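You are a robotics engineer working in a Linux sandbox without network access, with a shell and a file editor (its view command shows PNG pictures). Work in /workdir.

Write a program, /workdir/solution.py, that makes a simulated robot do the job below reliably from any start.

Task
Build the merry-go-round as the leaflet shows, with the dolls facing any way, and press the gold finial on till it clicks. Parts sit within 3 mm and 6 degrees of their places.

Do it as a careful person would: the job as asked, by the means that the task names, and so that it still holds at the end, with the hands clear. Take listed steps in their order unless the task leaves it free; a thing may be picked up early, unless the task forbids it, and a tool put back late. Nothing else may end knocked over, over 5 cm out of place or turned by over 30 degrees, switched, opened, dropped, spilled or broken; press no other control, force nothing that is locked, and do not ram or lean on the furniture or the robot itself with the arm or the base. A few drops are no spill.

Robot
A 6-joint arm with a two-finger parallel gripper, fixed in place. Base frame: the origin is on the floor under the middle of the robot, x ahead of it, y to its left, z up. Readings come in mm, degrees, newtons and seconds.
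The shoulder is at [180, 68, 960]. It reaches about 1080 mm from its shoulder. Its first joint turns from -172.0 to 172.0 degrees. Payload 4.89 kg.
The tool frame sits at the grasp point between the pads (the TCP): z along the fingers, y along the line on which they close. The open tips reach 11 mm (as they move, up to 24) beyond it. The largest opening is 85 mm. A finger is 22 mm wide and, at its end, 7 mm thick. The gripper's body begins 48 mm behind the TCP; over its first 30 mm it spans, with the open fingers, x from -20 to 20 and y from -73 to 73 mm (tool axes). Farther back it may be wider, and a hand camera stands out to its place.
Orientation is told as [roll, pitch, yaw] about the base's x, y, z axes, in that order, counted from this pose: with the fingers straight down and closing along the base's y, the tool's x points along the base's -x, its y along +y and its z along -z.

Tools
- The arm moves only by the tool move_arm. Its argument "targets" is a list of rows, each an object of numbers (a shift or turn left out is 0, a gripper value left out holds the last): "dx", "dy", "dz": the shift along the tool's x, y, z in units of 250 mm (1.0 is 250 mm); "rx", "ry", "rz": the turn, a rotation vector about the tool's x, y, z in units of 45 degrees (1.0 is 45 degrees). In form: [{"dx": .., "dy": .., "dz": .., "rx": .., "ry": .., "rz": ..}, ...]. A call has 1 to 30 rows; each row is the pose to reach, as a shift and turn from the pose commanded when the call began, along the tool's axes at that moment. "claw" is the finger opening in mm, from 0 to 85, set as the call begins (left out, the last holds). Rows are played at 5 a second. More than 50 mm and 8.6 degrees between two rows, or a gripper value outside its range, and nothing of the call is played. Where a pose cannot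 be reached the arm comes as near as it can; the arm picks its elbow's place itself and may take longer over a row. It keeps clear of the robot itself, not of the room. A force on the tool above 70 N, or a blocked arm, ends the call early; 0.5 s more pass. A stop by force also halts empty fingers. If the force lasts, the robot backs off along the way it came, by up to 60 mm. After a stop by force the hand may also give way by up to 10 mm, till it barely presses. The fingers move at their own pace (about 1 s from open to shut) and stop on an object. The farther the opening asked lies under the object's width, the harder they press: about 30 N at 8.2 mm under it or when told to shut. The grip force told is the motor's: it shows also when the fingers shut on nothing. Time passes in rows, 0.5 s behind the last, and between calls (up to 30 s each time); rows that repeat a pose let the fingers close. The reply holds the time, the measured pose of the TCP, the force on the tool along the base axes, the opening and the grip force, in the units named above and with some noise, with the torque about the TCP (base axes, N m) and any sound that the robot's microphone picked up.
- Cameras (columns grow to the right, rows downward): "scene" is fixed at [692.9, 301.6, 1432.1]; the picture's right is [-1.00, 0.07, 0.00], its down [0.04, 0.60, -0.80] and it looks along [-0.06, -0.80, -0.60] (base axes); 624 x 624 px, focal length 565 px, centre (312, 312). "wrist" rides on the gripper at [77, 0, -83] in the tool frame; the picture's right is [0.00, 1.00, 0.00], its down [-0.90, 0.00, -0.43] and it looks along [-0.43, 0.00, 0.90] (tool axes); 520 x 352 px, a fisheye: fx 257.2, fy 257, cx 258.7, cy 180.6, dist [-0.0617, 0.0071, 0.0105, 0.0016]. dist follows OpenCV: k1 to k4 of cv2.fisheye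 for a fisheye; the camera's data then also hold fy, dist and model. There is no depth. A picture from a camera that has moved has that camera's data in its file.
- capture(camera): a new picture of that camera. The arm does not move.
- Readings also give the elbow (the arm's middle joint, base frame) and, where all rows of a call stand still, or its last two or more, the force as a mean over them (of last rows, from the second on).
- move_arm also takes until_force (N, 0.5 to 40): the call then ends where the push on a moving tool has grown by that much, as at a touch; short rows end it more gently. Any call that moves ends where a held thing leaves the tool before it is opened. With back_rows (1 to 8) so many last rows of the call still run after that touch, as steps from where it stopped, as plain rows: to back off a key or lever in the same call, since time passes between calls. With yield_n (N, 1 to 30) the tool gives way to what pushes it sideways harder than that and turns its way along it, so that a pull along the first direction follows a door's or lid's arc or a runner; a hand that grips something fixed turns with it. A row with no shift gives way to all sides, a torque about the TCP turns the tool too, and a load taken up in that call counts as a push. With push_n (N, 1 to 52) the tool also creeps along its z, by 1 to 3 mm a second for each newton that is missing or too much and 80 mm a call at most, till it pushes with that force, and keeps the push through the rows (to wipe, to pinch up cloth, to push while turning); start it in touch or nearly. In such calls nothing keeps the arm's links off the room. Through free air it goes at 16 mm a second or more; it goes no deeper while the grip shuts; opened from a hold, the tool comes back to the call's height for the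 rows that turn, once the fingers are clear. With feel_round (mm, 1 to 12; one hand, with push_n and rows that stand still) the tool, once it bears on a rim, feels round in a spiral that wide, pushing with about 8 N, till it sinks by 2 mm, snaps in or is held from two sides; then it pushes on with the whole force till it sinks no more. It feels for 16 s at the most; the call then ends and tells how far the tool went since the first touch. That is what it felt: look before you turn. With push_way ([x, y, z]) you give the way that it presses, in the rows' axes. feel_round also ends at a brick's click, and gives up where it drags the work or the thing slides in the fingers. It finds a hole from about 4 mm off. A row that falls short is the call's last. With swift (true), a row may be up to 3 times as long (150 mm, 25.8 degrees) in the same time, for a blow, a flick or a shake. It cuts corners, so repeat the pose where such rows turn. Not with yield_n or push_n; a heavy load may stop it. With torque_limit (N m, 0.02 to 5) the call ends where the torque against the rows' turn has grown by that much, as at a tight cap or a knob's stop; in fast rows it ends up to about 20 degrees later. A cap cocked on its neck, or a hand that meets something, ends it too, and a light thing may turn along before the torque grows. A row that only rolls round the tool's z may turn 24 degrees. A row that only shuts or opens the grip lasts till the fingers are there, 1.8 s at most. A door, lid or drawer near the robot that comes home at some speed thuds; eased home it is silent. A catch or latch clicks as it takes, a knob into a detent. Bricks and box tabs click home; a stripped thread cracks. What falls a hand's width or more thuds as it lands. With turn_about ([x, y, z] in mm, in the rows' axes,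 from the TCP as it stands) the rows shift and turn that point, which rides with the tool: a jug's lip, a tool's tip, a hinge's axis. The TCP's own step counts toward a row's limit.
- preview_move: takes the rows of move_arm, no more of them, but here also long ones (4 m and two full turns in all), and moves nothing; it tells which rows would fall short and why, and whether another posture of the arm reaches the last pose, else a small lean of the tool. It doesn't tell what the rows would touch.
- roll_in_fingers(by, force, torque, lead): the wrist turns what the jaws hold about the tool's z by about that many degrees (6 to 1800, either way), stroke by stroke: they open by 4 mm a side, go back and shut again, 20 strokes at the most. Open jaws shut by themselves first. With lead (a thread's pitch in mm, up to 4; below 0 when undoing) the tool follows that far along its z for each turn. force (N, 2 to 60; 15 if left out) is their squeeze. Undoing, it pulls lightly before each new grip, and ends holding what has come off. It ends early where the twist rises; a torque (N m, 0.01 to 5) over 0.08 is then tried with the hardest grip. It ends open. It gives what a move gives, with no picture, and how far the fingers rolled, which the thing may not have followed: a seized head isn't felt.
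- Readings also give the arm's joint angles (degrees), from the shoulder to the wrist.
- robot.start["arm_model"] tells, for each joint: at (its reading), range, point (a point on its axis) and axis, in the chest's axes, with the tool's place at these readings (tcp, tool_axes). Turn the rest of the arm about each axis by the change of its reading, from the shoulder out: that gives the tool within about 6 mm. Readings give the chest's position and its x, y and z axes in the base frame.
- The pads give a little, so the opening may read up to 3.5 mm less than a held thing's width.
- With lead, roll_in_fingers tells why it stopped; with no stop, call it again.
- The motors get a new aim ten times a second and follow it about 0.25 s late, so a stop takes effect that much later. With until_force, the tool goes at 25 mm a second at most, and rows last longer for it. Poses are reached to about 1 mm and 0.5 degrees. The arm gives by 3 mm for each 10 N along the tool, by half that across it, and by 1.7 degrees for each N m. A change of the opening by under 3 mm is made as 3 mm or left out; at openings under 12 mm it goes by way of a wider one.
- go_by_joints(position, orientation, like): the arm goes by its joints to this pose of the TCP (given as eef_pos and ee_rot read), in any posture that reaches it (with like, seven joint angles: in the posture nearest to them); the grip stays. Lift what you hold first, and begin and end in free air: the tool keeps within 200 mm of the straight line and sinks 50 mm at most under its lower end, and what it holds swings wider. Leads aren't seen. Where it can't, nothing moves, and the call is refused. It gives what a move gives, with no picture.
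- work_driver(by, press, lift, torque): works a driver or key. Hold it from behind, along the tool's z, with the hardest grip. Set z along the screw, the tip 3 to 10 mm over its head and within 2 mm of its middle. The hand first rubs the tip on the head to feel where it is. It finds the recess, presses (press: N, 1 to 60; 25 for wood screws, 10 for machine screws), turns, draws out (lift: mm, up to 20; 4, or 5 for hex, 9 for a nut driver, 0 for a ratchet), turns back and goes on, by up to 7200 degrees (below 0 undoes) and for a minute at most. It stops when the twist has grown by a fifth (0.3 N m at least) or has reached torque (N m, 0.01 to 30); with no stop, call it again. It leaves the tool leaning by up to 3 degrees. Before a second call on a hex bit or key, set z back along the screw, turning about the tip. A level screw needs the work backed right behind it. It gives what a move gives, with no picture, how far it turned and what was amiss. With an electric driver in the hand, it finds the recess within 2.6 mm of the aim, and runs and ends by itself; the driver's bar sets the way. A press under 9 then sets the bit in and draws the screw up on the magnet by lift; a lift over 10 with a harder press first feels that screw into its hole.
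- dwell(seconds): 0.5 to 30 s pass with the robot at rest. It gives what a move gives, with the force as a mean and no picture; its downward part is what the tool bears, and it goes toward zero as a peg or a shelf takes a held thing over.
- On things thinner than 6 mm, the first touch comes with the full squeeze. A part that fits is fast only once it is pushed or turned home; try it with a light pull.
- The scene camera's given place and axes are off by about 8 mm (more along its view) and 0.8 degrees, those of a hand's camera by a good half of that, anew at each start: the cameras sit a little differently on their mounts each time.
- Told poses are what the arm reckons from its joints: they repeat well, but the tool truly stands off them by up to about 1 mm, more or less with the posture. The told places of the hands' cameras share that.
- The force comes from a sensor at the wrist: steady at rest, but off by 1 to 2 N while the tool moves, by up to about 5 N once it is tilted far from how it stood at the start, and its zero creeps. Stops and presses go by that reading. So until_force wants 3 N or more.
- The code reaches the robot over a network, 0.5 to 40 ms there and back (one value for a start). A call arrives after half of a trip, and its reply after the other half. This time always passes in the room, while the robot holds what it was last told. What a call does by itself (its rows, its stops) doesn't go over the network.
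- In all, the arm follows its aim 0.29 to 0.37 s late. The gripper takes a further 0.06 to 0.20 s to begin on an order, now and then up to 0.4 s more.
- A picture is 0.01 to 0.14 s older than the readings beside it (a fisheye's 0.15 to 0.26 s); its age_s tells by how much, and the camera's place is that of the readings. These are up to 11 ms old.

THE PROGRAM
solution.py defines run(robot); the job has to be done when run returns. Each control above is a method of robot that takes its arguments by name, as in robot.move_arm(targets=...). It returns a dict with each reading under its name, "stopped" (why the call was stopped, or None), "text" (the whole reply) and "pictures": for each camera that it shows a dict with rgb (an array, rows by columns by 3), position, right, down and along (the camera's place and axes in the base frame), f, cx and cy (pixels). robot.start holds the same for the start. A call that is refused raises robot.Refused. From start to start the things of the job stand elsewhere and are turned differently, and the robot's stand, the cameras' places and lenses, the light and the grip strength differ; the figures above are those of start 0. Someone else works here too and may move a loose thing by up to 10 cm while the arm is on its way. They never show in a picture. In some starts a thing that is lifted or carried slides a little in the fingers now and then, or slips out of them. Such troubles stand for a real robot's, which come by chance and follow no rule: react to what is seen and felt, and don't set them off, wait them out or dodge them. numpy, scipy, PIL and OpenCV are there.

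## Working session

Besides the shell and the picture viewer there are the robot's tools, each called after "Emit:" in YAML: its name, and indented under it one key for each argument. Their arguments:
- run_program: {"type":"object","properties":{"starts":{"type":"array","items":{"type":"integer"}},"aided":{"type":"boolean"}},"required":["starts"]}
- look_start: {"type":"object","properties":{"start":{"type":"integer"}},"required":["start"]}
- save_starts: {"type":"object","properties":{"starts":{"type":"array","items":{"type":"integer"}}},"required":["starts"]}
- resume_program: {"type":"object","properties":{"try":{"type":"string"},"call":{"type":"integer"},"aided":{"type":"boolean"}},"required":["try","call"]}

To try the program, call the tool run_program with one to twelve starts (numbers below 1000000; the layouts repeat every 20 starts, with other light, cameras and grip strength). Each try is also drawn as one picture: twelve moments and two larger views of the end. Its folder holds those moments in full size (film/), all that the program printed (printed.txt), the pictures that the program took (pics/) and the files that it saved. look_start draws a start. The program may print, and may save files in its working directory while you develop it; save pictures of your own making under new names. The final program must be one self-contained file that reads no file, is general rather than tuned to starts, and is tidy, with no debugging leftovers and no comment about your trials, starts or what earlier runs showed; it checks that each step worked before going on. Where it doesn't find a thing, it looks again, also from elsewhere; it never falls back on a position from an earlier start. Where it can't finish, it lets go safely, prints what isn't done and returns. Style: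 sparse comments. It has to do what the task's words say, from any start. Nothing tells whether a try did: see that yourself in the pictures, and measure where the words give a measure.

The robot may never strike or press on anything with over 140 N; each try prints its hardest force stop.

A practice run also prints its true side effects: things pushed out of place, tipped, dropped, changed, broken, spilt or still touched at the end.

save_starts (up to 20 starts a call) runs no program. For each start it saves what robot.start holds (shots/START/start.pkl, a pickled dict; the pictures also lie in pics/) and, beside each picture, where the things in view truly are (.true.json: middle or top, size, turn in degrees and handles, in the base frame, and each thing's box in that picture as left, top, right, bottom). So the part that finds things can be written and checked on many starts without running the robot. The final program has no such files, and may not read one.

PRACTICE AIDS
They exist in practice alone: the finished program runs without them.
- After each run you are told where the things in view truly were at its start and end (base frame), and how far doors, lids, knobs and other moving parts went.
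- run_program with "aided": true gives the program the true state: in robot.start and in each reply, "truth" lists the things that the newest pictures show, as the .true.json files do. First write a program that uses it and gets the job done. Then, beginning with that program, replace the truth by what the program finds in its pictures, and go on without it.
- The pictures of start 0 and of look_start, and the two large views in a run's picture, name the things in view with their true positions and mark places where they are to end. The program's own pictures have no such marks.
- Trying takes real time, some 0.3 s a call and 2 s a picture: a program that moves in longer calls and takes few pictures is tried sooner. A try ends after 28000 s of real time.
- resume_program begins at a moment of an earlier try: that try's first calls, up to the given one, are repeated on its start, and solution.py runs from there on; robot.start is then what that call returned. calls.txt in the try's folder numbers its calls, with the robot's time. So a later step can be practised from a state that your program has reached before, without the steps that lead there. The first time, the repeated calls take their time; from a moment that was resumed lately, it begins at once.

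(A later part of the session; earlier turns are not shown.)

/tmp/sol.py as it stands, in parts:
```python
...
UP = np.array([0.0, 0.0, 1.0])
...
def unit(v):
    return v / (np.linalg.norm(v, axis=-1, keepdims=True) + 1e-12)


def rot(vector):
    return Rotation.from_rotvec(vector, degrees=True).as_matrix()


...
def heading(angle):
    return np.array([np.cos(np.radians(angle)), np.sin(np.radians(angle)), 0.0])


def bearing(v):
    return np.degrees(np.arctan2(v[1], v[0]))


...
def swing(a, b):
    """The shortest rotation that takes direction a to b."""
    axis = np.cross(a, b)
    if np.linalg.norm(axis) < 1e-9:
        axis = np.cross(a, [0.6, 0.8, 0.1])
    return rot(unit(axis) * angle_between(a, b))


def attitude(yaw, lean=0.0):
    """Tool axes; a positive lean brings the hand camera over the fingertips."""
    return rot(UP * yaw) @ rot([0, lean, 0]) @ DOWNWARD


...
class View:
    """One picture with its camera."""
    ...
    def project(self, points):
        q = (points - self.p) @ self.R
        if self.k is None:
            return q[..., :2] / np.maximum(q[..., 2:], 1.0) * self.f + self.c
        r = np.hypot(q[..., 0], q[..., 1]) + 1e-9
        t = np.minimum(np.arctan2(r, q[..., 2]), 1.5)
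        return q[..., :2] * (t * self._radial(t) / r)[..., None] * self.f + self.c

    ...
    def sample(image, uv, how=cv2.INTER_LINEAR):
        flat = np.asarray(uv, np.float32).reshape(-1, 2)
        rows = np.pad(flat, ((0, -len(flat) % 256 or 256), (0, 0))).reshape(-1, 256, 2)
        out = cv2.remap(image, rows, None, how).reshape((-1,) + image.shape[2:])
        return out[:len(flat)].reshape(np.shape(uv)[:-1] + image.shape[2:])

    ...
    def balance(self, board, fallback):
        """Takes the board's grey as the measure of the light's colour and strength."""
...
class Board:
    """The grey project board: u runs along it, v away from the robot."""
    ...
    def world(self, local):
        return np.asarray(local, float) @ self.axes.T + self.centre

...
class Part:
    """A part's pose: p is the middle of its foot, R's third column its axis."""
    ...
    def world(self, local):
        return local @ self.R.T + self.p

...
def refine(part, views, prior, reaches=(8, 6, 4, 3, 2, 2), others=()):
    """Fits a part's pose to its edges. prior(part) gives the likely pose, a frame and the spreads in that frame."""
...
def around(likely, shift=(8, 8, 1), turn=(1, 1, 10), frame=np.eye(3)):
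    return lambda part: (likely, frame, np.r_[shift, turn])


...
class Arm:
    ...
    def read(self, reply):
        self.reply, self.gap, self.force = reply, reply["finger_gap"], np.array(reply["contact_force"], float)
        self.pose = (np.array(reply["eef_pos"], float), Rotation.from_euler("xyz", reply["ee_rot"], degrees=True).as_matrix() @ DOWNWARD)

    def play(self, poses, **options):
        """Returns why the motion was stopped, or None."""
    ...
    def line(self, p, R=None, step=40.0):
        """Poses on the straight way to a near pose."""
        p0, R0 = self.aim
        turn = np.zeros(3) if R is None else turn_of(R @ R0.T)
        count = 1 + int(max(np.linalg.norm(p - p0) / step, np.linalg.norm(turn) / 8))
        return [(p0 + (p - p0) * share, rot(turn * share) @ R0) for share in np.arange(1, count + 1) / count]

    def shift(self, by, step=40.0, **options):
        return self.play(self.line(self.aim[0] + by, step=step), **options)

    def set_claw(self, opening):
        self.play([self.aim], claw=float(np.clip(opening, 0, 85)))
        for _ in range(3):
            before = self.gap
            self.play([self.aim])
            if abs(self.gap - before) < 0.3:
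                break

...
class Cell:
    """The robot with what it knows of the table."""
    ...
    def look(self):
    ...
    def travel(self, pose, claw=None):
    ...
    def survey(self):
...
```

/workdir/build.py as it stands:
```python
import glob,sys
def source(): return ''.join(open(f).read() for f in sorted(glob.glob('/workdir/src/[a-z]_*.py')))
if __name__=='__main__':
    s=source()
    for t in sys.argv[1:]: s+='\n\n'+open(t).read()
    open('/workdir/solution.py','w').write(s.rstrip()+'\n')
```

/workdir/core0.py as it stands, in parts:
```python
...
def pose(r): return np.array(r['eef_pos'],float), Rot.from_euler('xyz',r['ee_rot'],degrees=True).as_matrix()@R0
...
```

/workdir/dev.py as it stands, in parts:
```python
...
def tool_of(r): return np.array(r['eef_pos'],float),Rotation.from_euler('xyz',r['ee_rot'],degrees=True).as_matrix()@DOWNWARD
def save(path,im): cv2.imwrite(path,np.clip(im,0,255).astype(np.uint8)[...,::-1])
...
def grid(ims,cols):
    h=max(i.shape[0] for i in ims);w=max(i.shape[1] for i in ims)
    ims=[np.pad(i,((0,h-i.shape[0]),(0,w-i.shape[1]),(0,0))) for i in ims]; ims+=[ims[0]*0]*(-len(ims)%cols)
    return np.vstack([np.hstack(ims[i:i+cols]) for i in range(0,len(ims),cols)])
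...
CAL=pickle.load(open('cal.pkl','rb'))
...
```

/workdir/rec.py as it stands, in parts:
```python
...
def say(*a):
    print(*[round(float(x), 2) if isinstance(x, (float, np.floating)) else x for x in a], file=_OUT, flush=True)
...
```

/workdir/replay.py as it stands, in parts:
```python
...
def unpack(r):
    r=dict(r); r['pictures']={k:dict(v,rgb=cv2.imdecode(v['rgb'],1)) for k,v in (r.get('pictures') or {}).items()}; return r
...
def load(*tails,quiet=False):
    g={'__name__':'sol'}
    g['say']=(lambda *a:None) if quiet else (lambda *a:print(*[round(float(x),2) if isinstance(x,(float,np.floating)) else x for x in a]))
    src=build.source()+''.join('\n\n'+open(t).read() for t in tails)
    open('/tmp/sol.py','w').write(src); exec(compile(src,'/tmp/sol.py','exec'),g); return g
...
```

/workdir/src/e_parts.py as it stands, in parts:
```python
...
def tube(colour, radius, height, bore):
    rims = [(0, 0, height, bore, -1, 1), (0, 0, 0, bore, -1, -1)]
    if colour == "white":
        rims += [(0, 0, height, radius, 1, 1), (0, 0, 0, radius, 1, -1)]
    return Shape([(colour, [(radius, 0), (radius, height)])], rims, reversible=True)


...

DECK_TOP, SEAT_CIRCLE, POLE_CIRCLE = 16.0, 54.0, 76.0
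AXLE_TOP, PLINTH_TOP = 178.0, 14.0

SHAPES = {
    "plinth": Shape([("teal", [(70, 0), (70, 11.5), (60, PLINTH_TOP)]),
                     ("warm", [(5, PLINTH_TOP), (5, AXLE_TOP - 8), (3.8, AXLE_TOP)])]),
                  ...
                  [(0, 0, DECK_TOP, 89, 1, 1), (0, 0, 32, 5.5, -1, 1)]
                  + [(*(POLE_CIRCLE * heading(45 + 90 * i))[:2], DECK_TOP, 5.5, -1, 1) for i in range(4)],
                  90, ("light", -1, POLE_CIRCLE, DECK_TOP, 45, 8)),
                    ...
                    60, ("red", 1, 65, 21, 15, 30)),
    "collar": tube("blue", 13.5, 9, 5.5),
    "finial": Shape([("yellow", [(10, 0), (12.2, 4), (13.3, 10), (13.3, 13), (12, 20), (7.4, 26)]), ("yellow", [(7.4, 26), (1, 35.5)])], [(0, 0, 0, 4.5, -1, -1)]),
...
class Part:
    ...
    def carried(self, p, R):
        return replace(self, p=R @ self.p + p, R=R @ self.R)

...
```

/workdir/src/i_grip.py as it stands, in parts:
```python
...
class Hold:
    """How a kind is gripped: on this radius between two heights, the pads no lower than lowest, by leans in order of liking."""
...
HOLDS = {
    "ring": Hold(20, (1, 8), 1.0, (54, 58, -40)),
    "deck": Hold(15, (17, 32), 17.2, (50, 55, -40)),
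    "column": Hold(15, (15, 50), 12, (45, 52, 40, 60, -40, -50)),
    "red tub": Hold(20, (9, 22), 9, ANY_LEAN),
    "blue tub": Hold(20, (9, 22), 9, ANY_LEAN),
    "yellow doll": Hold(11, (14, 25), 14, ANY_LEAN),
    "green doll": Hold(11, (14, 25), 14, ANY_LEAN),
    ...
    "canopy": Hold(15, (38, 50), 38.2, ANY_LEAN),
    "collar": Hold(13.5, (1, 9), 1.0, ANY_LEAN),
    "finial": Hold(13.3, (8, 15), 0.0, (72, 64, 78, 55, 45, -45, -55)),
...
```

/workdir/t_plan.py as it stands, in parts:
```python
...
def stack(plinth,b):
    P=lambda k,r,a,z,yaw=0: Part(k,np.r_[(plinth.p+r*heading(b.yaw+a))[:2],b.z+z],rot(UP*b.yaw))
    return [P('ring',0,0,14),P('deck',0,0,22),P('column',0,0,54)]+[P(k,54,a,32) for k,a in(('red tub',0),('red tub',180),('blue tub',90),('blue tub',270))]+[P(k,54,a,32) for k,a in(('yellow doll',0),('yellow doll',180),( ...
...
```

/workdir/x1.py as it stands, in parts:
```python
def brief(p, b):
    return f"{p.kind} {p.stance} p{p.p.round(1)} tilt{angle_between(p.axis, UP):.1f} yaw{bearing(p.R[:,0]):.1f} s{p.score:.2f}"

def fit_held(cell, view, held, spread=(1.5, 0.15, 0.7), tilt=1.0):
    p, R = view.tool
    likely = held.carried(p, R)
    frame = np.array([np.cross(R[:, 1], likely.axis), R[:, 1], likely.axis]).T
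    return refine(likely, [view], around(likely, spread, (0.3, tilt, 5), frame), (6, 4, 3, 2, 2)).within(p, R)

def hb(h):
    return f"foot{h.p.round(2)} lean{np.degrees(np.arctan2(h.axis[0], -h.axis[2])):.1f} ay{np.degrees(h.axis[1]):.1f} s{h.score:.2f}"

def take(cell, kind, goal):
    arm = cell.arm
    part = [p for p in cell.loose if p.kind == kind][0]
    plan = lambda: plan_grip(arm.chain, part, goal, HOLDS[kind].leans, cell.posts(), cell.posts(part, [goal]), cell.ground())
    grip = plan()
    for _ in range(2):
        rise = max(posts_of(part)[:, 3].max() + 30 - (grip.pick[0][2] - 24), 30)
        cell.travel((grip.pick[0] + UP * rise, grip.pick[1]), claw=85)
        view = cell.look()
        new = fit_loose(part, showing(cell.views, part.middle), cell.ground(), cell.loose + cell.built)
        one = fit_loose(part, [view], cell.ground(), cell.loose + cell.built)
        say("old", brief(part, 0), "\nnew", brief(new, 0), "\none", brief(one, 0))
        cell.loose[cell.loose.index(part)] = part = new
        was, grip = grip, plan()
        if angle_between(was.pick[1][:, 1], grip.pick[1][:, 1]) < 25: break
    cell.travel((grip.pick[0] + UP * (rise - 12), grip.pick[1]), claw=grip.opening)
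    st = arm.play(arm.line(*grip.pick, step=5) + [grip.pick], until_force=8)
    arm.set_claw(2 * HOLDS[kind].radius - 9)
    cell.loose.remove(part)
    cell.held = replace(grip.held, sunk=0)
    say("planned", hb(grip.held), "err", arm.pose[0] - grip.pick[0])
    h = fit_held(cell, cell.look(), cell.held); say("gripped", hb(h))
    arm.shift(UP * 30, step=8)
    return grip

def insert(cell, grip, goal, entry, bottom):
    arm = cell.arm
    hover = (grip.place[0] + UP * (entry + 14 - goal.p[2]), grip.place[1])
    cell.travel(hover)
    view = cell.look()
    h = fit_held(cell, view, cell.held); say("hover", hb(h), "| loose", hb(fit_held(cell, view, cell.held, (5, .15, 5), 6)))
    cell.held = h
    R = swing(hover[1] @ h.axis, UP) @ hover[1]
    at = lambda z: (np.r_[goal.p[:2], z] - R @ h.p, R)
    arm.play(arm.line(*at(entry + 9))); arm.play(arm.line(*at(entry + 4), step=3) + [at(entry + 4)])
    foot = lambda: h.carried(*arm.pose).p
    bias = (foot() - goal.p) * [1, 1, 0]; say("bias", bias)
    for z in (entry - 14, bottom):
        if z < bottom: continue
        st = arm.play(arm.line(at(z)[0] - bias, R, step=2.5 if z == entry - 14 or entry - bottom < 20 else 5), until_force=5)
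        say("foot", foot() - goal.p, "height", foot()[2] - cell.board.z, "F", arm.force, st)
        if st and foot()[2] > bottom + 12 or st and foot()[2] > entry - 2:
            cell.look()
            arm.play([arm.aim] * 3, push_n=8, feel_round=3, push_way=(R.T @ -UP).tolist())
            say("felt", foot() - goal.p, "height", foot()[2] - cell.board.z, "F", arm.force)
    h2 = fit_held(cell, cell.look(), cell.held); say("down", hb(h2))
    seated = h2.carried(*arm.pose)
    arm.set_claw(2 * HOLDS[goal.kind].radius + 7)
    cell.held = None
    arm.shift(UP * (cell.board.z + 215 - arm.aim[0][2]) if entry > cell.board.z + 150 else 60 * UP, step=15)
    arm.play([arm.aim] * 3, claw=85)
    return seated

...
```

```bash
cd /workdir && sed -n '/=====/,$p' runs/008_start0/trace.txt | cut -c1-210; grep plinth runs/008_start0/trace.txt
```

```text
===== ring
  #33 t81.0 n16 {'claw': 85} [495.6, -848.7, 954.0] [-0.7, 54.4, 46.1] F [1.0, 1.9, -0.9] g 85.1 0.0    
  #34 t82.8 n6  [496.1, -848.5, 810.8] [-1.0, 54.5, 45.8] F [1.2, 1.9, -0.7] g 85.1 0.0    
  #35 capture
old ring upright p[ 488.2 -857.4  748.5] tilt0.7 yaw-0.0 s0.78 
new ring upright p[ 489.1 -857.4  747.9] tilt0.5 yaw-0.0 s0.80 
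one ring upright p[ 489.3 -857.2  748.1] tilt0.1 yaw-0.0 s0.88
  #36 t85.1 n2 {'claw': 58} [496.2, -848.2, 798.1] [-0.8, 54.4, 48.3] F [1.3, 2.0, -0.9] g 58.5 0.1    
  #37 t87.1 n7 {'until_force': 8} [496.5, -848.1, 771.2] [-0.8, 54.4, 48.3] F [1.2, 1.4, -0.7] g 58.5 0.1    
  #38 t89.2 n1 {'claw': 31.0} [496.5, -848.1, 771.3] [-0.9, 54.4, 48.3] F [1.6, 1.5, -0.8] g 39.5 26.3  MF[1.36, 1.59, -0.74]  
  #39 t90.1 n1  [496.5, -848.1, 771.3] [-0.9, 54.4, 48.3] F [1.2, 1.6, -0.9] g 39.5 26.2  MF[1.34, 1.57, -0.66]  
planned foot[-12.64  -0.    22.92] lean54.0 ay0.0 s0.80 err [ 0.18  0.71 -0.27]
  #40 capture
gripped foot[-12.38   0.02  24.92] lean54.1 ay-0.0 s0.83
  #41 t91.6 n4  [496.4, -848.0, 801.0] [-0.8, 54.4, 48.3] F [1.2, 1.5, -0.7] g 39.5 26.5    
  #42 t92.9 n2  [496.5, -848.2, 854.9] [-0.8, 54.4, 48.3] F [1.5, 1.7, -0.9] g 39.5 26.5    
  #43 t95.8 n11  [672.1, -498.0, 964.3] [-0.2, 53.8, 84.7] F [3.3, 0.9, -1.8] g 39.5 26.6    
  #44 capture
hover foot[-12.01  -0.13  24.13] lean54.3 ay-0.0 s0.66 | loose foot[-12.05  -0.11  24.11] lean58.1 ay-0.0 s0.69
  #45 t96.8 n1  [672.2, -496.7, 959.0] [-0.2, 54.4, 84.7] F [3.4, 0.6, -1.8] g 39.5 26.5    
  #46 t98.0 n3  [672.1, -497.0, 954.1] [-0.2, 54.3, 84.7] F [3.4, 0.8, -1.9] g 39.5 26.2    
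bias [ 0.06 -0.32  0.  ]
  #47 t100.3 n8 {'until_force': 5} [672.2, -496.3, 936.8] [-0.4, 54.5, 84.6] F [3.9, -0.5, 1.0] g 39.5 26.4    
foot [  0.22   0.29 150.68] height 164.68 F [ 3.9 -0.5  1. ] None
  #48 t106.9 n30 {'until_force': 5} [671.9, -496.5, 788.7] [-0.6, 54.5, 84.4] F [2.3, 1.4, 2.3] g 39.1 25.9    
  #49 t107.9 n1 {'until_force': 5} [672.0, -496.3, 788.5] [-0.2, 54.3, 84.8] F [3.4, 1.3, -1.5] g 38.8 25.7 stopped in row 1: TOUCH   
foot [-0.02  0.38  2.33] height 16.33 F [ 3.4  1.3 -1.5] stopped in row 1: the force on the tool changed by as much as was asked; the commanded pose now lies on the row's line, as far along as the tool got
  #50 capture
down foot[-11.66  -0.09  25.33] lean53.8 ay-0.1 s0.67
  #51 t109.1 n1 {'claw': 47.0} [672.0, -496.3, 788.5] [-0.2, 54.3, 84.7] F [3.5, 1.5, -2.1] g 46.7 0.1  MF[3.27, 1.34, -1.93]  
  #52 t109.9 n1  [672.0, -496.3, 788.5] [-0.2, 54.3, 84.7] F [3.3, 1.2, -2.2] g 46.7 0.0  MF[3.24, 1.32, -2.05]  
  #53 t113.0 n12  [672.1, -496.3, 963.4] [-0.2, 54.3, 84.7] F [3.4, 1.2, -2.1] g 46.7 0.1    
  #54 t114.8 n3 {'claw': 85} [673.0, -496.4, 963.2] [-0.2, 54.3, 84.7] F [3.3, 1.4, -1.8] g 84.7 0.0  MF[3.23, 1.11, -1.99]  
  #55 capture
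===== deck
  #56 t118.1 n8 {'claw': 85} [841.5, -343.5, 833.0] [-0.4, 50.3, 84.3] F [3.0, 1.3, -1.7] g 84.7 0.1    
  #57 capture
old deck upright p[ 840.4 -354.4  747.7] tilt0.5 yaw44.9 s0.80 
new deck upright p[ 840.4 -353.8  748.1] tilt0.2 yaw44.6 s0.82 
one deck upright p[ 840.5 -353.7  748. ] tilt0.2 yaw44.9 s0.85
  #58 t121.0 n2 {'claw': 48} [841.6, -343.8, 822.0] [0.4, 49.8, 83.9] F [2.7, 1.1, -1.2] g 47.9 0.0    
  #59 t123.2 n8 {'until_force': 8} [842.4, -344.0, 789.0] [0.4, 49.8, 83.9] F [3.3, 1.4, -1.8] g 47.9 0.1    
  #60 t124.7 n1 {'claw': 21.0} [842.4, -344.0, 789.0] [0.4, 49.8, 83.9] F [2.4, 2.0, -1.5] g 29.6 24.5  MF[3.3, 1.37, -1.66]  
  #61 t125.5 n1  [842.4, -343.9, 789.0] [0.3, 49.8, 83.9] F [3.5, 1.2, -1.3] g 29.6 25.0  MF[3.26, 1.6, -1.54]  
planned foot[-24.77  -0.    34.07] lean50.0 ay-0.0 s0.82 err [ 0.9  -0.09 -0.04]
  #62 capture
gripped foot[-24.63  -0.1   34.75] lean49.7 ay0.1 s0.83
  #63 t127.1 n4  [842.3, -344.1, 818.2] [0.4, 49.8, 83.9] F [3.3, 1.3, -3.9] g 29.6 24.2    
  #64 t129.1 n5  [842.1, -343.8, 980.7] [0.4, 49.8, 83.9] F [3.3, 0.7, -3.6] g 29.6 24.5    
  #65 t131.2 n7  [672.5, -498.8, 981.4] [0.1, 50.1, 83.9] F [3.1, 1.2, -3.8] g 29.6 23.9    
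  #66 capture
hover foot[-24.66  -0.06  34.76] lean49.7 ay0.0 s0.63 | loose foot[-24.75  -0.05  34.93] lean49.6 ay0.0 s0.63
  #67 t132.2 n1  [672.7, -498.4, 976.5] [0.1, 49.6, 83.9] F [2.7, 0.8, -3.6] g 29.6 24.6    
  #68 t133.4 n3  [672.6, -498.5, 971.8] [0.2, 49.5, 83.9] F [3.0, 0.8, -3.6] g 29.6 24.3    
bias [0.35 0.37 0.  ]
  #69 t135.7 n8 {'until_force': 5} [672.8, -499.2, 953.5] [0.2, 49.6, 83.9] F [3.2, 1.0, -3.8] g 29.6 24.3    
foot [  0.54  -0.4  139.94] height 163.86 F [ 3.2  1.  -3.8] None
  #70 t142.3 n29 {'until_force': 5} [672.1, -499.2, 815.1] [0.1, 49.6, 83.9] F [3.6, 0.7, -1.4] g 29.6 25.0 stopped in row 29: TOUCH   
foot [-0.1  -0.4   1.54] height 25.46 F [ 3.6  0.7 -1.4] stopped in row 29: the force on the tool changed by as much as was asked; the commanded pose now lies on the row's line, as far along as the tool got
  #71 capture
down foot[-24.67  -0.08  34.89] lean49.6 ay0.1 s0.63
  #72 t143.4 n1 {'claw': 37.0} [672.1, -499.2, 815.0] [0.1, 49.6, 83.9] F [3.3, 1.0, -1.7] g 37.2 0.2  MF[3.35, 0.85, -1.64]  
  #73 t144.3 n1  [672.1, -499.2, 815.1] [0.1, 49.6, 83.9] F [3.4, 0.9, -1.6] g 37.2 0.1  MF[3.24, 0.94, -1.72]  
  #74 t146.9 n10  [671.9, -498.8, 963.5] [0.1, 49.6, 83.9] F [3.5, 0.9, -2.3] g 37.2 0.0    
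  #75 t149.0 n3 {'claw': 85} [671.9, -498.8, 963.5] [0.1, 49.6, 83.9] F [3.4, 1.1, -2.2] g 85.1 0.0  MF[3.43, 1.04, -2.28]  
  #76 capture
===== column
  #77 t156.7 n30 {'claw': 85} [316.0, -717.8, 865.5] [23.3, 29.1, -118.9] F [0.9, -0.7, -0.4] g 85.1 0.1    
  #78 t158.3 n5 {'claw': 85} [269.1, -747.3, 853.3] [0.1, 45.0, -152.5] F [0.6, -0.8, -0.7] g 85.1 0.0    
  #79 capture
old column upright p[ 272.6 -745.9  741.1] tilt0.1 yaw-0.3 s0.79 
new column upright p[ 273.2 -745.   741.1] tilt0.8 yaw-0.3 s0.79 
one column upright p[ 272.9 -745.8  740.3] tilt0.0 yaw-0.3 s0.74
  #80 t160.6 n2 {'claw': 48} [270.3, -747.4, 840.9] [-0.5, 45.3, -152.3] F [0.4, -1.4, -0.3] g 48.3 0.1    
  #81 t164.0 n14 {'until_force': 8} [269.6, -747.6, 778.6] [-0.5, 45.2, -152.3] F [0.8, -1.2, 0.1] g 48.3 0.1    
  #82 t166.1 n1 {'claw': 21.0} [269.6, -747.5, 778.7] [-0.5, 45.2, -152.3] F [0.8, -1.0, 0.0] g 29.6 29.1  MF[0.71, -1.21, 0.07]  
  #83 t166.9 n1  [269.6, -747.6, 778.7] [-0.5, 45.2, -152.3] F [0.8, -1.4, -0.1] g 29.6 28.6  MF[0.72, -1.31, -0.03]  
planned foot[-22.98   0.    28.8 ] lean45.0 ay0.0 s0.79 err [ 0.23 -0.18  1.02]
  #84 capture
gripped foot[-24.1    0.    30.05] lean45.5 ay0.1 s0.69
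  #85 t168.5 n4  [269.7, -747.5, 808.7] [-0.5, 45.2, -152.3] F [0.7, -1.1, -0.6] g 29.6 29.6    
  #86 t171.7 n13  [669.8, -512.2, 976.8] [0.0, 44.9, -115.1] F [-1.6, -0.5, 0.5] g 29.6 28.9    
  #87 capture
hover foot[-24.12  -0.01  29.64] lean45.2 ay0.2 s0.63 | loose foot[-32.04   0.06  24.59] lean55.7 ay-0.2 s0.47
  #88 t172.7 n1  [669.7, -512.2, 973.9] [0.0, 44.8, -115.1] F [-1.5, -0.6, 0.6] g 29.6 29.2    
  #89 t173.9 n3  [669.7, -512.4, 968.6] [0.0, 44.8, -115.1] F [-1.8, -0.9, 1.4] g 29.6 28.5    
bias [0.21 0.25 0.  ]
  #90 t176.2 n8 {'until_force': 5} [669.4, -512.1, 950.7] [0.0, 44.8, -115.1] F [-1.3, -1.0, 0.7] g 29.6 29.7    
foot [ -0.09   0.55 106.97] height 164.34 F [-1.3 -1.   0.7] None
  #91 t181.5 n23 {'until_force': 5} [669.3, -512.5, 844.9] [0.6, 45.1, -114.7] F [-1.0, -1.1, 1.8] g 29.6 29.5 stopped in row 23: TOUCH   
foot [0.15 0.21 1.19] height 58.56 F [-1.  -1.1  1.8] stopped in row 23: the force on the tool changed by as much as was asked; the commanded pose now lies on the row's line, as far along as the tool got
  #92 capture
down foot[-24.4   -0.01  29.97] lean45.3 ay0.2 s0.36
  #93 t183.3 n1 {'claw': 37.0} [669.3, -512.5, 845.0] [0.6, 45.1, -114.7] F [-1.9, -0.8, 1.0] g 37.2 0.0  MF[-1.51, -0.78, 1.09]  
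  #94 t184.1 n1  [669.3, -512.5, 844.9] [0.6, 45.1, -114.7] F [-1.7, -0.6, 0.9] g 37.2 0.0  MF[-1.62, -0.73, 0.94]  
  #95 t186.4 n8  [669.3, -512.9, 963.6] [0.6, 45.0, -114.7] F [-1.2, -0.6, 0.5] g 37.2 0.0    
  #96 t188.4 n3 {'claw': 85} [669.3, -513.0, 963.5] [0.6, 45.0, -114.7] F [-1.3, -0.5, 0.0] g 85.1 0.1  MF[-1.37, -0.59, 0.2]  
  #97 capture
  #98 t191.8 n13  [683.1, -522.5, 993.3] [-0.2, 0.4, -44.9] F [-0.1, 0.3, 0.1] g 85.1 0.1    
  #99 capture
  #100 t195.3 n14  [667.0, -515.7, 977.5] [0.1, 15.0, 45.2] F [0.2, 0.8, 0.2] g 85.1 0.0    
  #101 capture
  #102 t201.3 n26  [675.8, -504.8, 976.7] [-0.3, 15.0, -135.1] F [-0.7, 0.1, 0.2] g 85.1 0.1    
  #103 capture
plinth upright p[ 670.7 -510.1  748.3] tilt0.2 yaw-0.0 s0.73
plinth upright p[ 670.8 -509.5  748.7] tilt0.1 yaw-0.0 s0.84 [ 671.09 -509.23  926.68]
```

View /workdir/runs/008_start0/film.png

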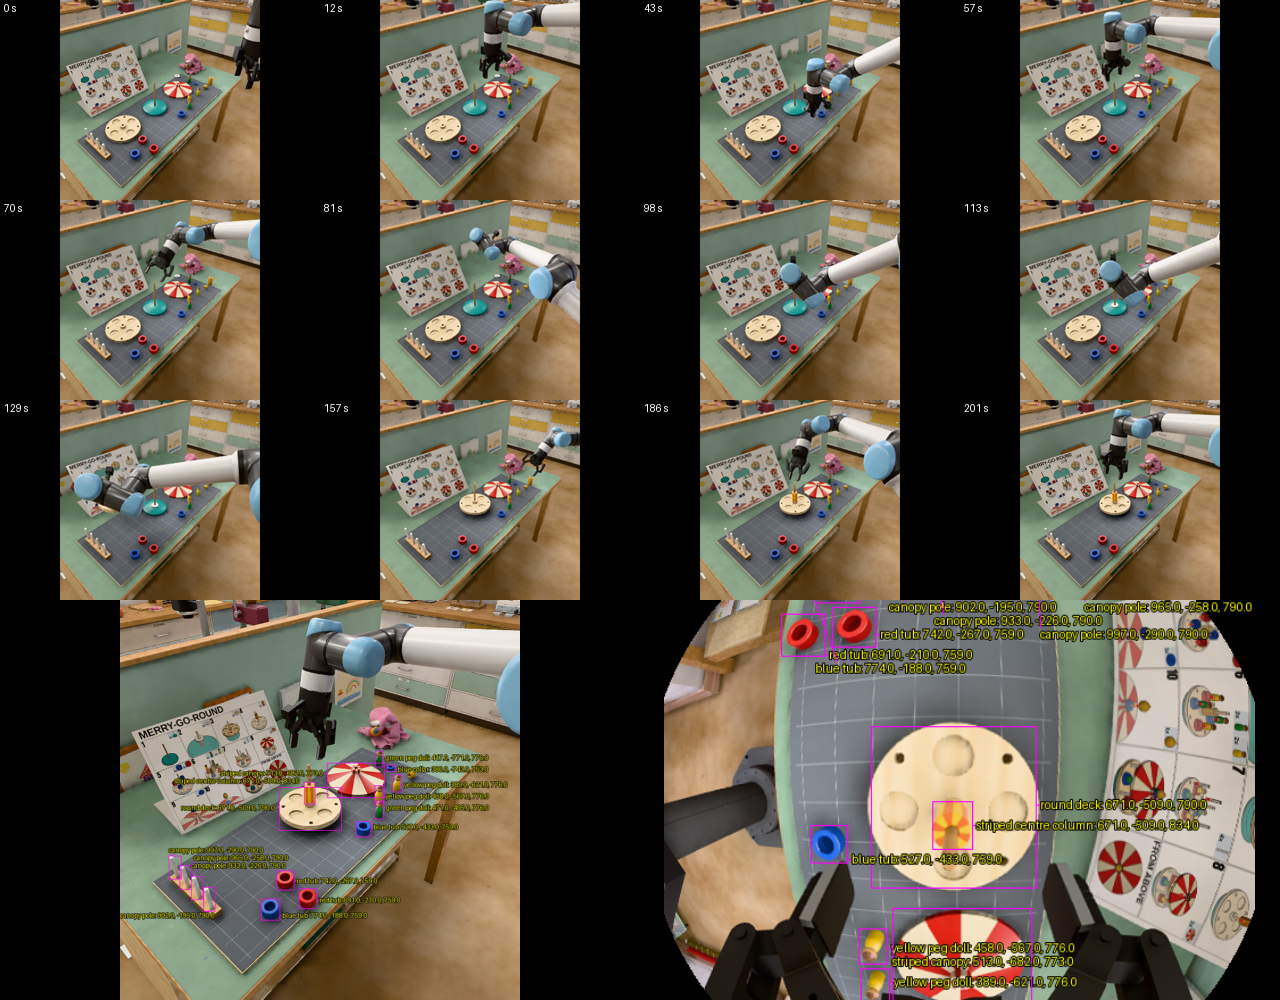

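```bash
cd /workdir
cat >> dev.py <<'E'
import replay as _rp
def runviews(run,mount,board):
    """{call number: View} of a recorded try"""
    L=pickle.load(open(f'/workdir/runs/{run}/replies.pkl','rb')); st=_rp.unpack(L[0][2]); w=View(st['pictures']['wrist']); p,R=tool_of(st)
    cam=(R.T@(w.told_p-p),R.T@w.told_R); out={}; gap=85; g=np.full(3,110.)
    for n,(nm,k,r) in enumerate(L):
        if isinstance(r,str) or n==0: continue
        if nm!='capture': gap=r['finger_gap']; continue
        pic=_rp.unpack(r)['pictures'].get('wrist')
        if pic is None: continue
        t=View(pic); R=t.told_R@cam[1].T; v=View(pic,np.array(mount),(t.told_p-R@cam[0],R),gap); v.balance(board,g); g=v.grey; v.truth=r.get('truth'); out[n]=v
    return out
def runcal(run):
    import re
    t=open(f'/workdir/runs/{run}/trace.txt').read(); f=lambda s:np.array(s.split(),float)
    m=f(re.findall(r'^mount \[(.*?)\]',t,re.M)[-1]); bx=re.findall(r'^board \[(.*?)\] felt ([\d.]+)',t,re.M)[-1]; x=f(bx[0]); x[2]=float(bx[1]); b=Board(x)
    return runviews(run,m,b),b
E
cat > /tmp/a.py <<'E'
exec(open('dev.py').read())
V,b=runcal('008_start0'); print(list(V))
save('v/a.png',grid([V[n].rgb for n in (26,40,44,50,66,71,87,92,99)if n in V],3))
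E
./py /tmp/a.py
```

```text
[3, 5, 7, 9, 11, 13, 15, 23, 25, 27, 30, 32, 35, 40, 44, 50, 55, 57, 62, 66, 71, 76, 79, 84, 87, 92, 97, 99, 101, 103]
```

View /workdir/v/a.png

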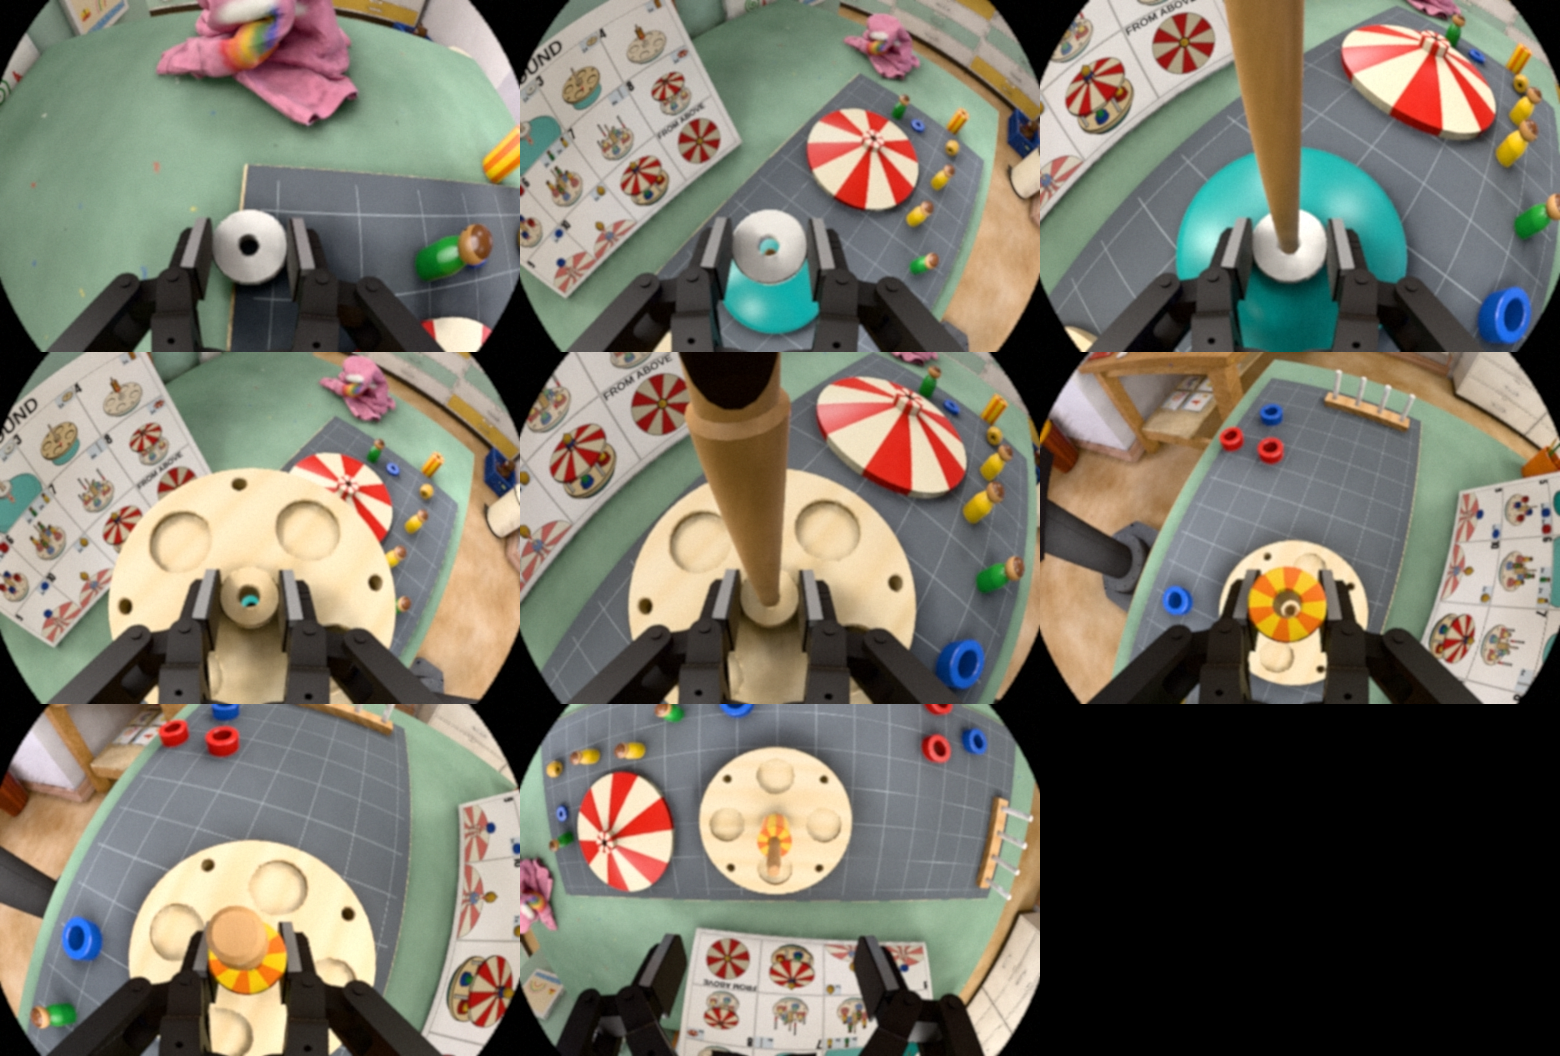

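```bash
cd /workdir && cat > /tmp/a.py <<'E'
exec(open('dev.py').read())
V,b=runcal('008_start0')
d=Part('deck',np.array([671,-509,774.]),rot(UP*-135))
vs=[V[n] for n in (97,99,101,103,76)]
d=refine(d,vs,around(d,(3,3,1),(.5,.5,5))); print(d.p,bearing(d.R[:,0]),d.score)
d0=Part('deck',np.array([841,-354,748.]),rot(UP*-135)); d0=refine(d0,[V[57],V[62]],around(d0,(3,3,1),(.5,.5,5))); print(d0.p,bearing(d0.R[:,0]),d0.score)
x,y=np.meshgrid(np.arange(-95,95,.3),np.arange(-95,95,.3)); ims=[]
for v,dd in ((V[99],d),(V[76],d),(V[57],d0)):
    im=v.sample(v.rgb,v.project(dd.world(np.stack([x,y,0*x+16],-1))),cv2.INTER_CUBIC).clip(0,255).astype(np.uint8)
    for a in range(0,360,90):
        for c,r in ((54*heading(a),21.5),(76*heading(a+45),5.5)):
            for t in range(0,360,20):
                q=(c+r*heading(t)+95)/.3; cv2.circle(im,(int(q[0]*16),int(q[1]*16)),20,(255,0,255),-1,cv2.LINE_AA,4)
    ims.append(im)
save('v/a.png',grid(ims,3))
for s in range(0,20,3):
    st=pickle.load(open(f'shots/{s}/start.pkl','rb')); w=View(st['pictures']['wrist']); p,R=tool_of(st); print(s,R.T@(w.told_p-p),(R.T@w.told_R)[:,2],w.f,st['joint angles'])
print({k:v[0] for k,v in CAL.items()})
E
./py /tmp/a.py
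```

```text
[ 670.47 -509.51  774.01] -135.0529069722491 0.8344306183156494
[ 840.62 -353.63  747.66] -134.97346423150185 0.8613300894600384
0 [ 77.1    0.36 -82.4 ] [-0.43 -0.    0.9 ] [257.2 257. ] [-60.3, -17.9, 0.0, 112.5, 94.6, 90.1, -60.3]
3 [ 76.4   0.  -82.6] [-0.43  0.    0.9 ] [257.2 257. ] [-76.3, 13.0, 0.0, 90.1, 103.1, 90.0, -76.3]
6 [ 77.4    0.46 -82.5 ] [-0.43 -0.    0.9 ] [257.2 257. ] [-23.8, 5.6, 0.0, 94.0, 99.6, 90.0, -23.7]
9 [ 76.7   -0.28 -82.9 ] [-0.43  0.    0.9 ] [257.2 257. ] [-35.1, -3.8, 0.0, 109.1, 105.4, 90.0, -35.0]
12 [ 76.2   0.6 -82.5] [-0.43 -0.    0.9 ] [257.2 257. ] [-57.7, -12.6, 0.0, 111.4, 98.8, 90.0, -57.7]
15 [ 77.3   0.2 -82.6] [-0.43 -0.    0.9 ] [257.2 257. ] [-101.0, -1.6, 0.0, 112.3, 110.7, 90.0, -101.0]
18 [ 76.9  -0.6 -82.4] [-0.43  0.    0.9 ] [257.2 257. ] [-64.7, -14.9, 0.0, 115.3, 100.4, 90.0, -64.7]
{0: array([ 4.12, -3.16, -0.41, -0.71,  0.45, -0.39]), 1: array([ 2.2 ,  0.2 , 10.03,  0.21,  0.19, -0.13]), 3: array([ 1.91, -2.58, -1.41, -0.22,  0.39,  0.32]), 4: array([ 2.96,  0.88,  1.31,  0.29, -0.08,  0.28]), 8: array([-0.5 , -1.23, -2.88, -0.48,  0.29, -0.19]), 11: array([-2.47, -0.09, -1.41,  0.38, -0.46, -0.19]), 12: array([ 0.38,  3.48, -2.63, -0.32,  0.6 ,  0.29]), 14: array([ 0.88,  2.91,  4.55, -0.15, -0.3 ,  0.12]), 16: array([-2.5 , -0.76, -3.43, -0.34, -0.24,  0.11]), 18: array([-0.19,  0.6 , -2.44,  0.07, -0.42, -0.19])}
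```

View /workdir/v/a.png

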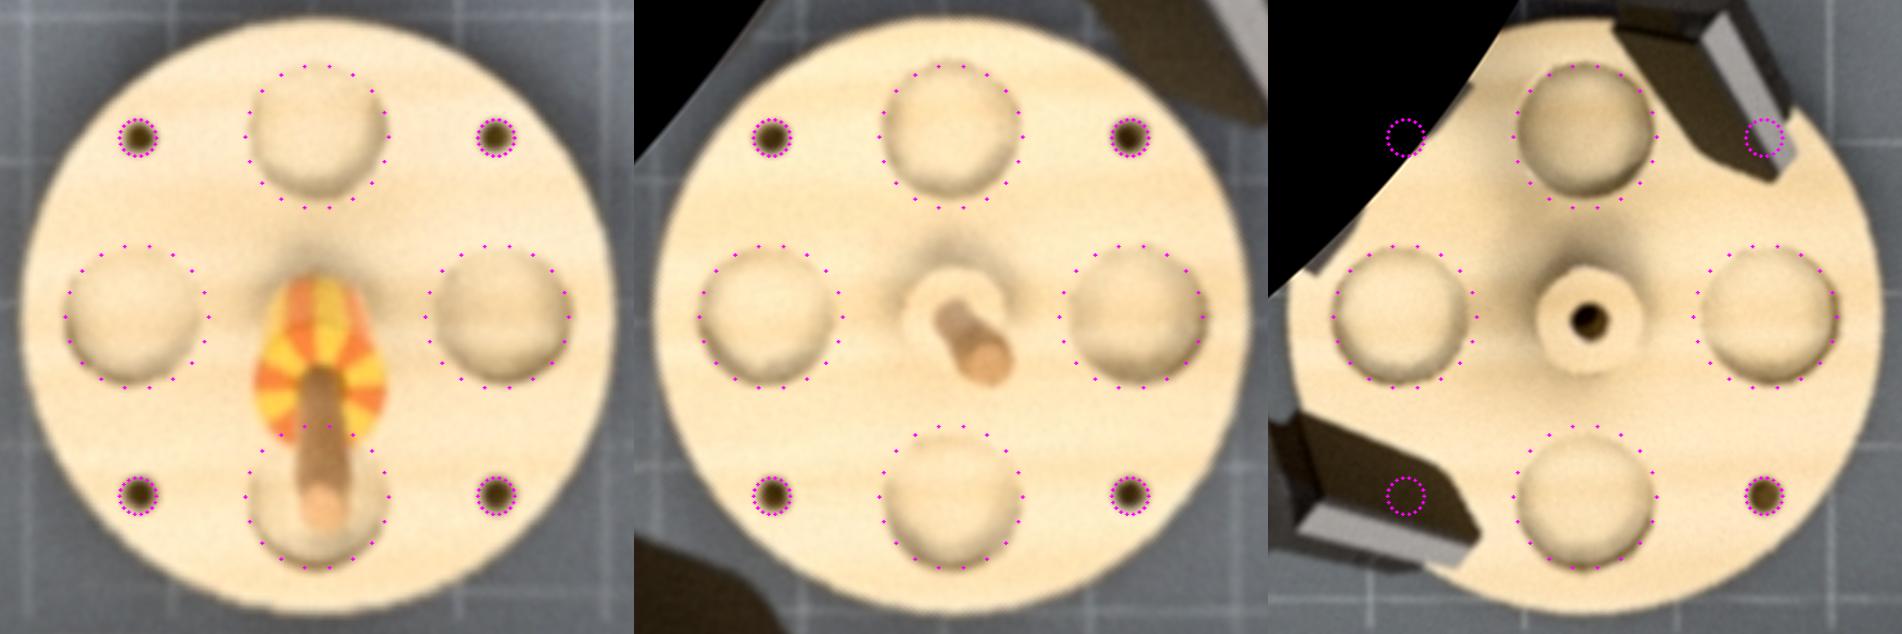

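```bash
cd /workdir && python3 - <<'E'
s=open('src/e_parts.py').read()
s=s.replace("16.0, 54.0, 76.0","16.0, 56.0, 76.0").replace("178.0, 14.0","178.0, 18.0")
s=s.replace('''[(70, 0), (70, 11.5), (60, PLINTH_TOP)]''','''[(70, 0), (70, 11.5), (60, 16), (30, PLINTH_TOP)]''')
s=s.replace('''                  + [(*(POLE_CIRCLE''','''                  + [(*(SEAT_CIRCLE * heading(90 * i))[:2], DECK_TOP, 20.6, -1, 1) for i in range(4)]
                  + [(*(POLE_CIRCLE''')
s=s.replace('tube("blue", 13.5, 9, 5.5)','tube("blue", 13.5, 10, 5.5)')
open('src/e_parts.py','w').write(s)
s=open('x1.py').read()
s=s[:s.index("def insert(")]+'''def insert(cell, grip, goal, entry, bottom, local=None, off=(0, 0)):
    arm = cell.arm
    hover = (grip.place[0] + UP * (entry + 14 - goal.p[2]), grip.place[1])
    cell.travel(hover)
    view = cell.look()
    say("picture pose - reading", view.tool[0] - arm.pose[0])
    h = fit_held(cell, view, cell.held); say("hover", hb(h), "| loose", hb(fit_held(cell, view, cell.held, (5, .15, 5), 6)))
    cell.held = h
    if local is not None:
        deck = cell.built[2]
        deck = cell.built[2] = refine(deck, [view], around(deck, (1, 1, .7), (.4, .4, 4)), others=cell.built + [h.carried(*view.tool)])
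        say(brief(deck, 0))
        goal = replace(goal, p=np.r_[deck.world(local + UP * DECK_TOP)[:2], goal.p[2]])
    radial = unit((goal.p - cell.built[0].p) * [1, 1, 0]) if local is not None else heading(0)
    aim = goal.p + off[0] * radial + off[1] * np.cross(UP, radial)
    R = swing(hover[1] @ h.axis, UP) @ hover[1]
    at = lambda z: (np.r_[aim[:2], z] - R @ h.p, R)
    arm.play(arm.line(*at(entry + 9))); arm.play(arm.line(*at(entry + 4), step=3) + [at(entry + 4)])
    foot = lambda: h.carried(*arm.pose).p
    bias = (foot() - aim) * [1, 1, 0]; say("bias", bias, "off", off)
    st = arm.play(arm.line(at(max(entry - 14, bottom))[0] - bias, R, step=1.5), until_force=4)
    say("foot", foot() - goal.p, "height", foot()[2] - cell.board.z, "below entry", entry - foot()[2])
    if goal.kind == "finial": return goal
    if st and foot()[2] > entry - 2.5:
        arm.play([arm.aim] * 3, push_n=8, feel_round=3, push_way=(R.T @ -UP).tolist())
        say("felt", foot() - goal.p, "height", foot()[2] - cell.board.z)
    elif not st and bottom < entry - 14:
        st = arm.play(arm.line(at(bottom)[0] - bias, R, step=5), until_force=5)
        say("foot", foot() - goal.p, "height", foot()[2] - cell.board.z)
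    seated = h.carried(*arm.pose)
    arm.set_claw(2 * HOLDS[goal.kind].radius + 7)
    cell.held = None
    arm.shift(UP * (cell.board.z + 225 - arm.aim[0][2]) if entry > cell.board.z + 150 else 60 * UP, step=15)
    return replace(goal, p=np.r_[goal.p[:2], seated.p[2]])

def run(robot):
    cell = Cell(robot); arm = cell.arm
    cell.survey(); b = cell.board
    plinth = cell.built[0]
    tip = plinth.at(AXLE_TOP)
    vs = []
    for yaw, lean in ((-45, 0), (45, 54), (-135, 54)):
        cell.travel((tip + UP * 40, attitude(yaw, lean)), claw=85); vs.append(cell.look())
    plinth = cell.built[0] = refine(plinth, vs, around(plinth, (5, 5, 1), (.3, .3, 1))); say(brief(plinth, b), plinth.at(AXLE_TOP))
    def on_axle(kind, z, off=(0, 0)):
        goal = Part(kind, np.r_[plinth.at(AXLE_TOP)[:2], b.z + z], rot(UP * b.yaw) if len(cell.built) < 3 else rot(UP * bearing(cell.built[2].R[:, 0])))
        say("=====", kind, robot.n)
        cell.built.append(insert(cell, take(cell, kind, goal), goal, b.z + AXLE_TOP, goal.p[2] - 8, off=off))
    on_axle("ring", 18); on_axle("deck", 26); on_axle("column", 58)
    for kind, r, a, z, entry, lower, off in (("red tub", 56, 0, 10, 16, 4, (0, 0)), ("red tub", 56, 180, 10, 16, 4, (0, 1.5)), ("blue tub", 56, 90, 10, 16, 4, (1.5, 0)), ("blue tub", 56, 270, 10, 16, 4, (0, 0)),
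            ("yellow doll", 56, 0, 21, 32, 0, (0, 0)), ("yellow doll", 56, 180, 21, 32, 0, (0, 1.5)), ("green doll", 56, 90, 21, 32, 0, (0, 0)), ("green doll", 56, 270, 21, 32, 0, (0, 0)),
            ("pole", 76, 45, 4, 16, 6, (0, 0)), ("pole", 76, 135, 4, 16, 6, (0, 1.5)), ("pole", 76, 225, 4, 16, 6, (1.5, 0)), ("pole", 76, 315, 4, 16, 6, (0, 0))):
        deck = cell.built[2]; local = r * heading(a)
        goal = Part(kind, deck.world(local + UP * z), np.eye(3))
        say("=====", kind, robot.n)
        placed = insert(cell, take(cell, kind, goal), goal, deck.p[2] + entry, goal.p[2] - lower, local, off)
        cell.built.append(replace(placed, p=placed.p - UP * 11) if "doll" in kind else placed)
    on_axle("canopy", 115); on_axle("collar", 165, (2.0, 0))
    cell.travel((tip + UP * 40, attitude(-45, -50)), claw=85); cell.look()
    on_axle("finial", 176)
    say("finial touch", robot.n)
    cell.look()
    for f in (8, 14, 20, 28):
        arm.shift(-UP * 10, step=1.0, until_force=f); say("height", cell.held.carried(*arm.pose).p[2] - b.z)
    say("held", hb(fit_held(cell, cell.look(), cell.held, (5, .15, 5), 6)))
    arm.set_claw(36); cell.held = None
    arm.shift(UP * 50); cell.look()
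'''
s=s.replace("    cell.travel((grip.pick[0] + UP * (rise - 12), grip.pick[1]), claw=grip.opening)","    cell.travel((grip.pick[0] + UP * (rise - 12), grip.pick[1]), claw=grip.opening); say('lean', np.degrees(np.arctan2(grip.place[1][2,0], -grip.place[1][2,2])))")
open('x2.py','w').write(s)
s=open('src/i_grip.py').read()
s=s.replace('''Hold(13.5, (1, 9), 1.0''','''Hold(13.5, (1, 10), 1.0''').replace("Hold(11, (14, 25), 14,","Hold(11, (13, 25), 13,")
open('src/i_grip.py','w').write(s)
E
./py dry.py 008_start0 21 x2.py 2>&1 | grep -E "=====|^lean|Error|Trouble|File" | tr '\n' ' ' | cut -c1-1500; python3 build.py x2.py rec.py
```

```text
===== ring 21 lean 54.0 ===== deck 21 lean 50.0 ===== column 21 lean 45.0 ===== red tub 21 lean 0.0 ===== red tub 21 lean 0.0 ===== blue tub 21 lean 0.0 ===== blue tub 21 lean 0.0 ===== yellow doll 21 lean 45.0 ===== yellow doll 21 lean 45.0 ===== green doll 21 lean 15.0 ===== green doll 21 lean 45.0 ===== pole 21 lean 15.0 ===== pole 21 lean 45.0 ===== pole 21 lean 45.0 ===== pole 21 lean 45.0 ===== canopy 21 lean 0.0 ===== collar 21 lean 0.0 ===== finial 21 lean 72.0 
```

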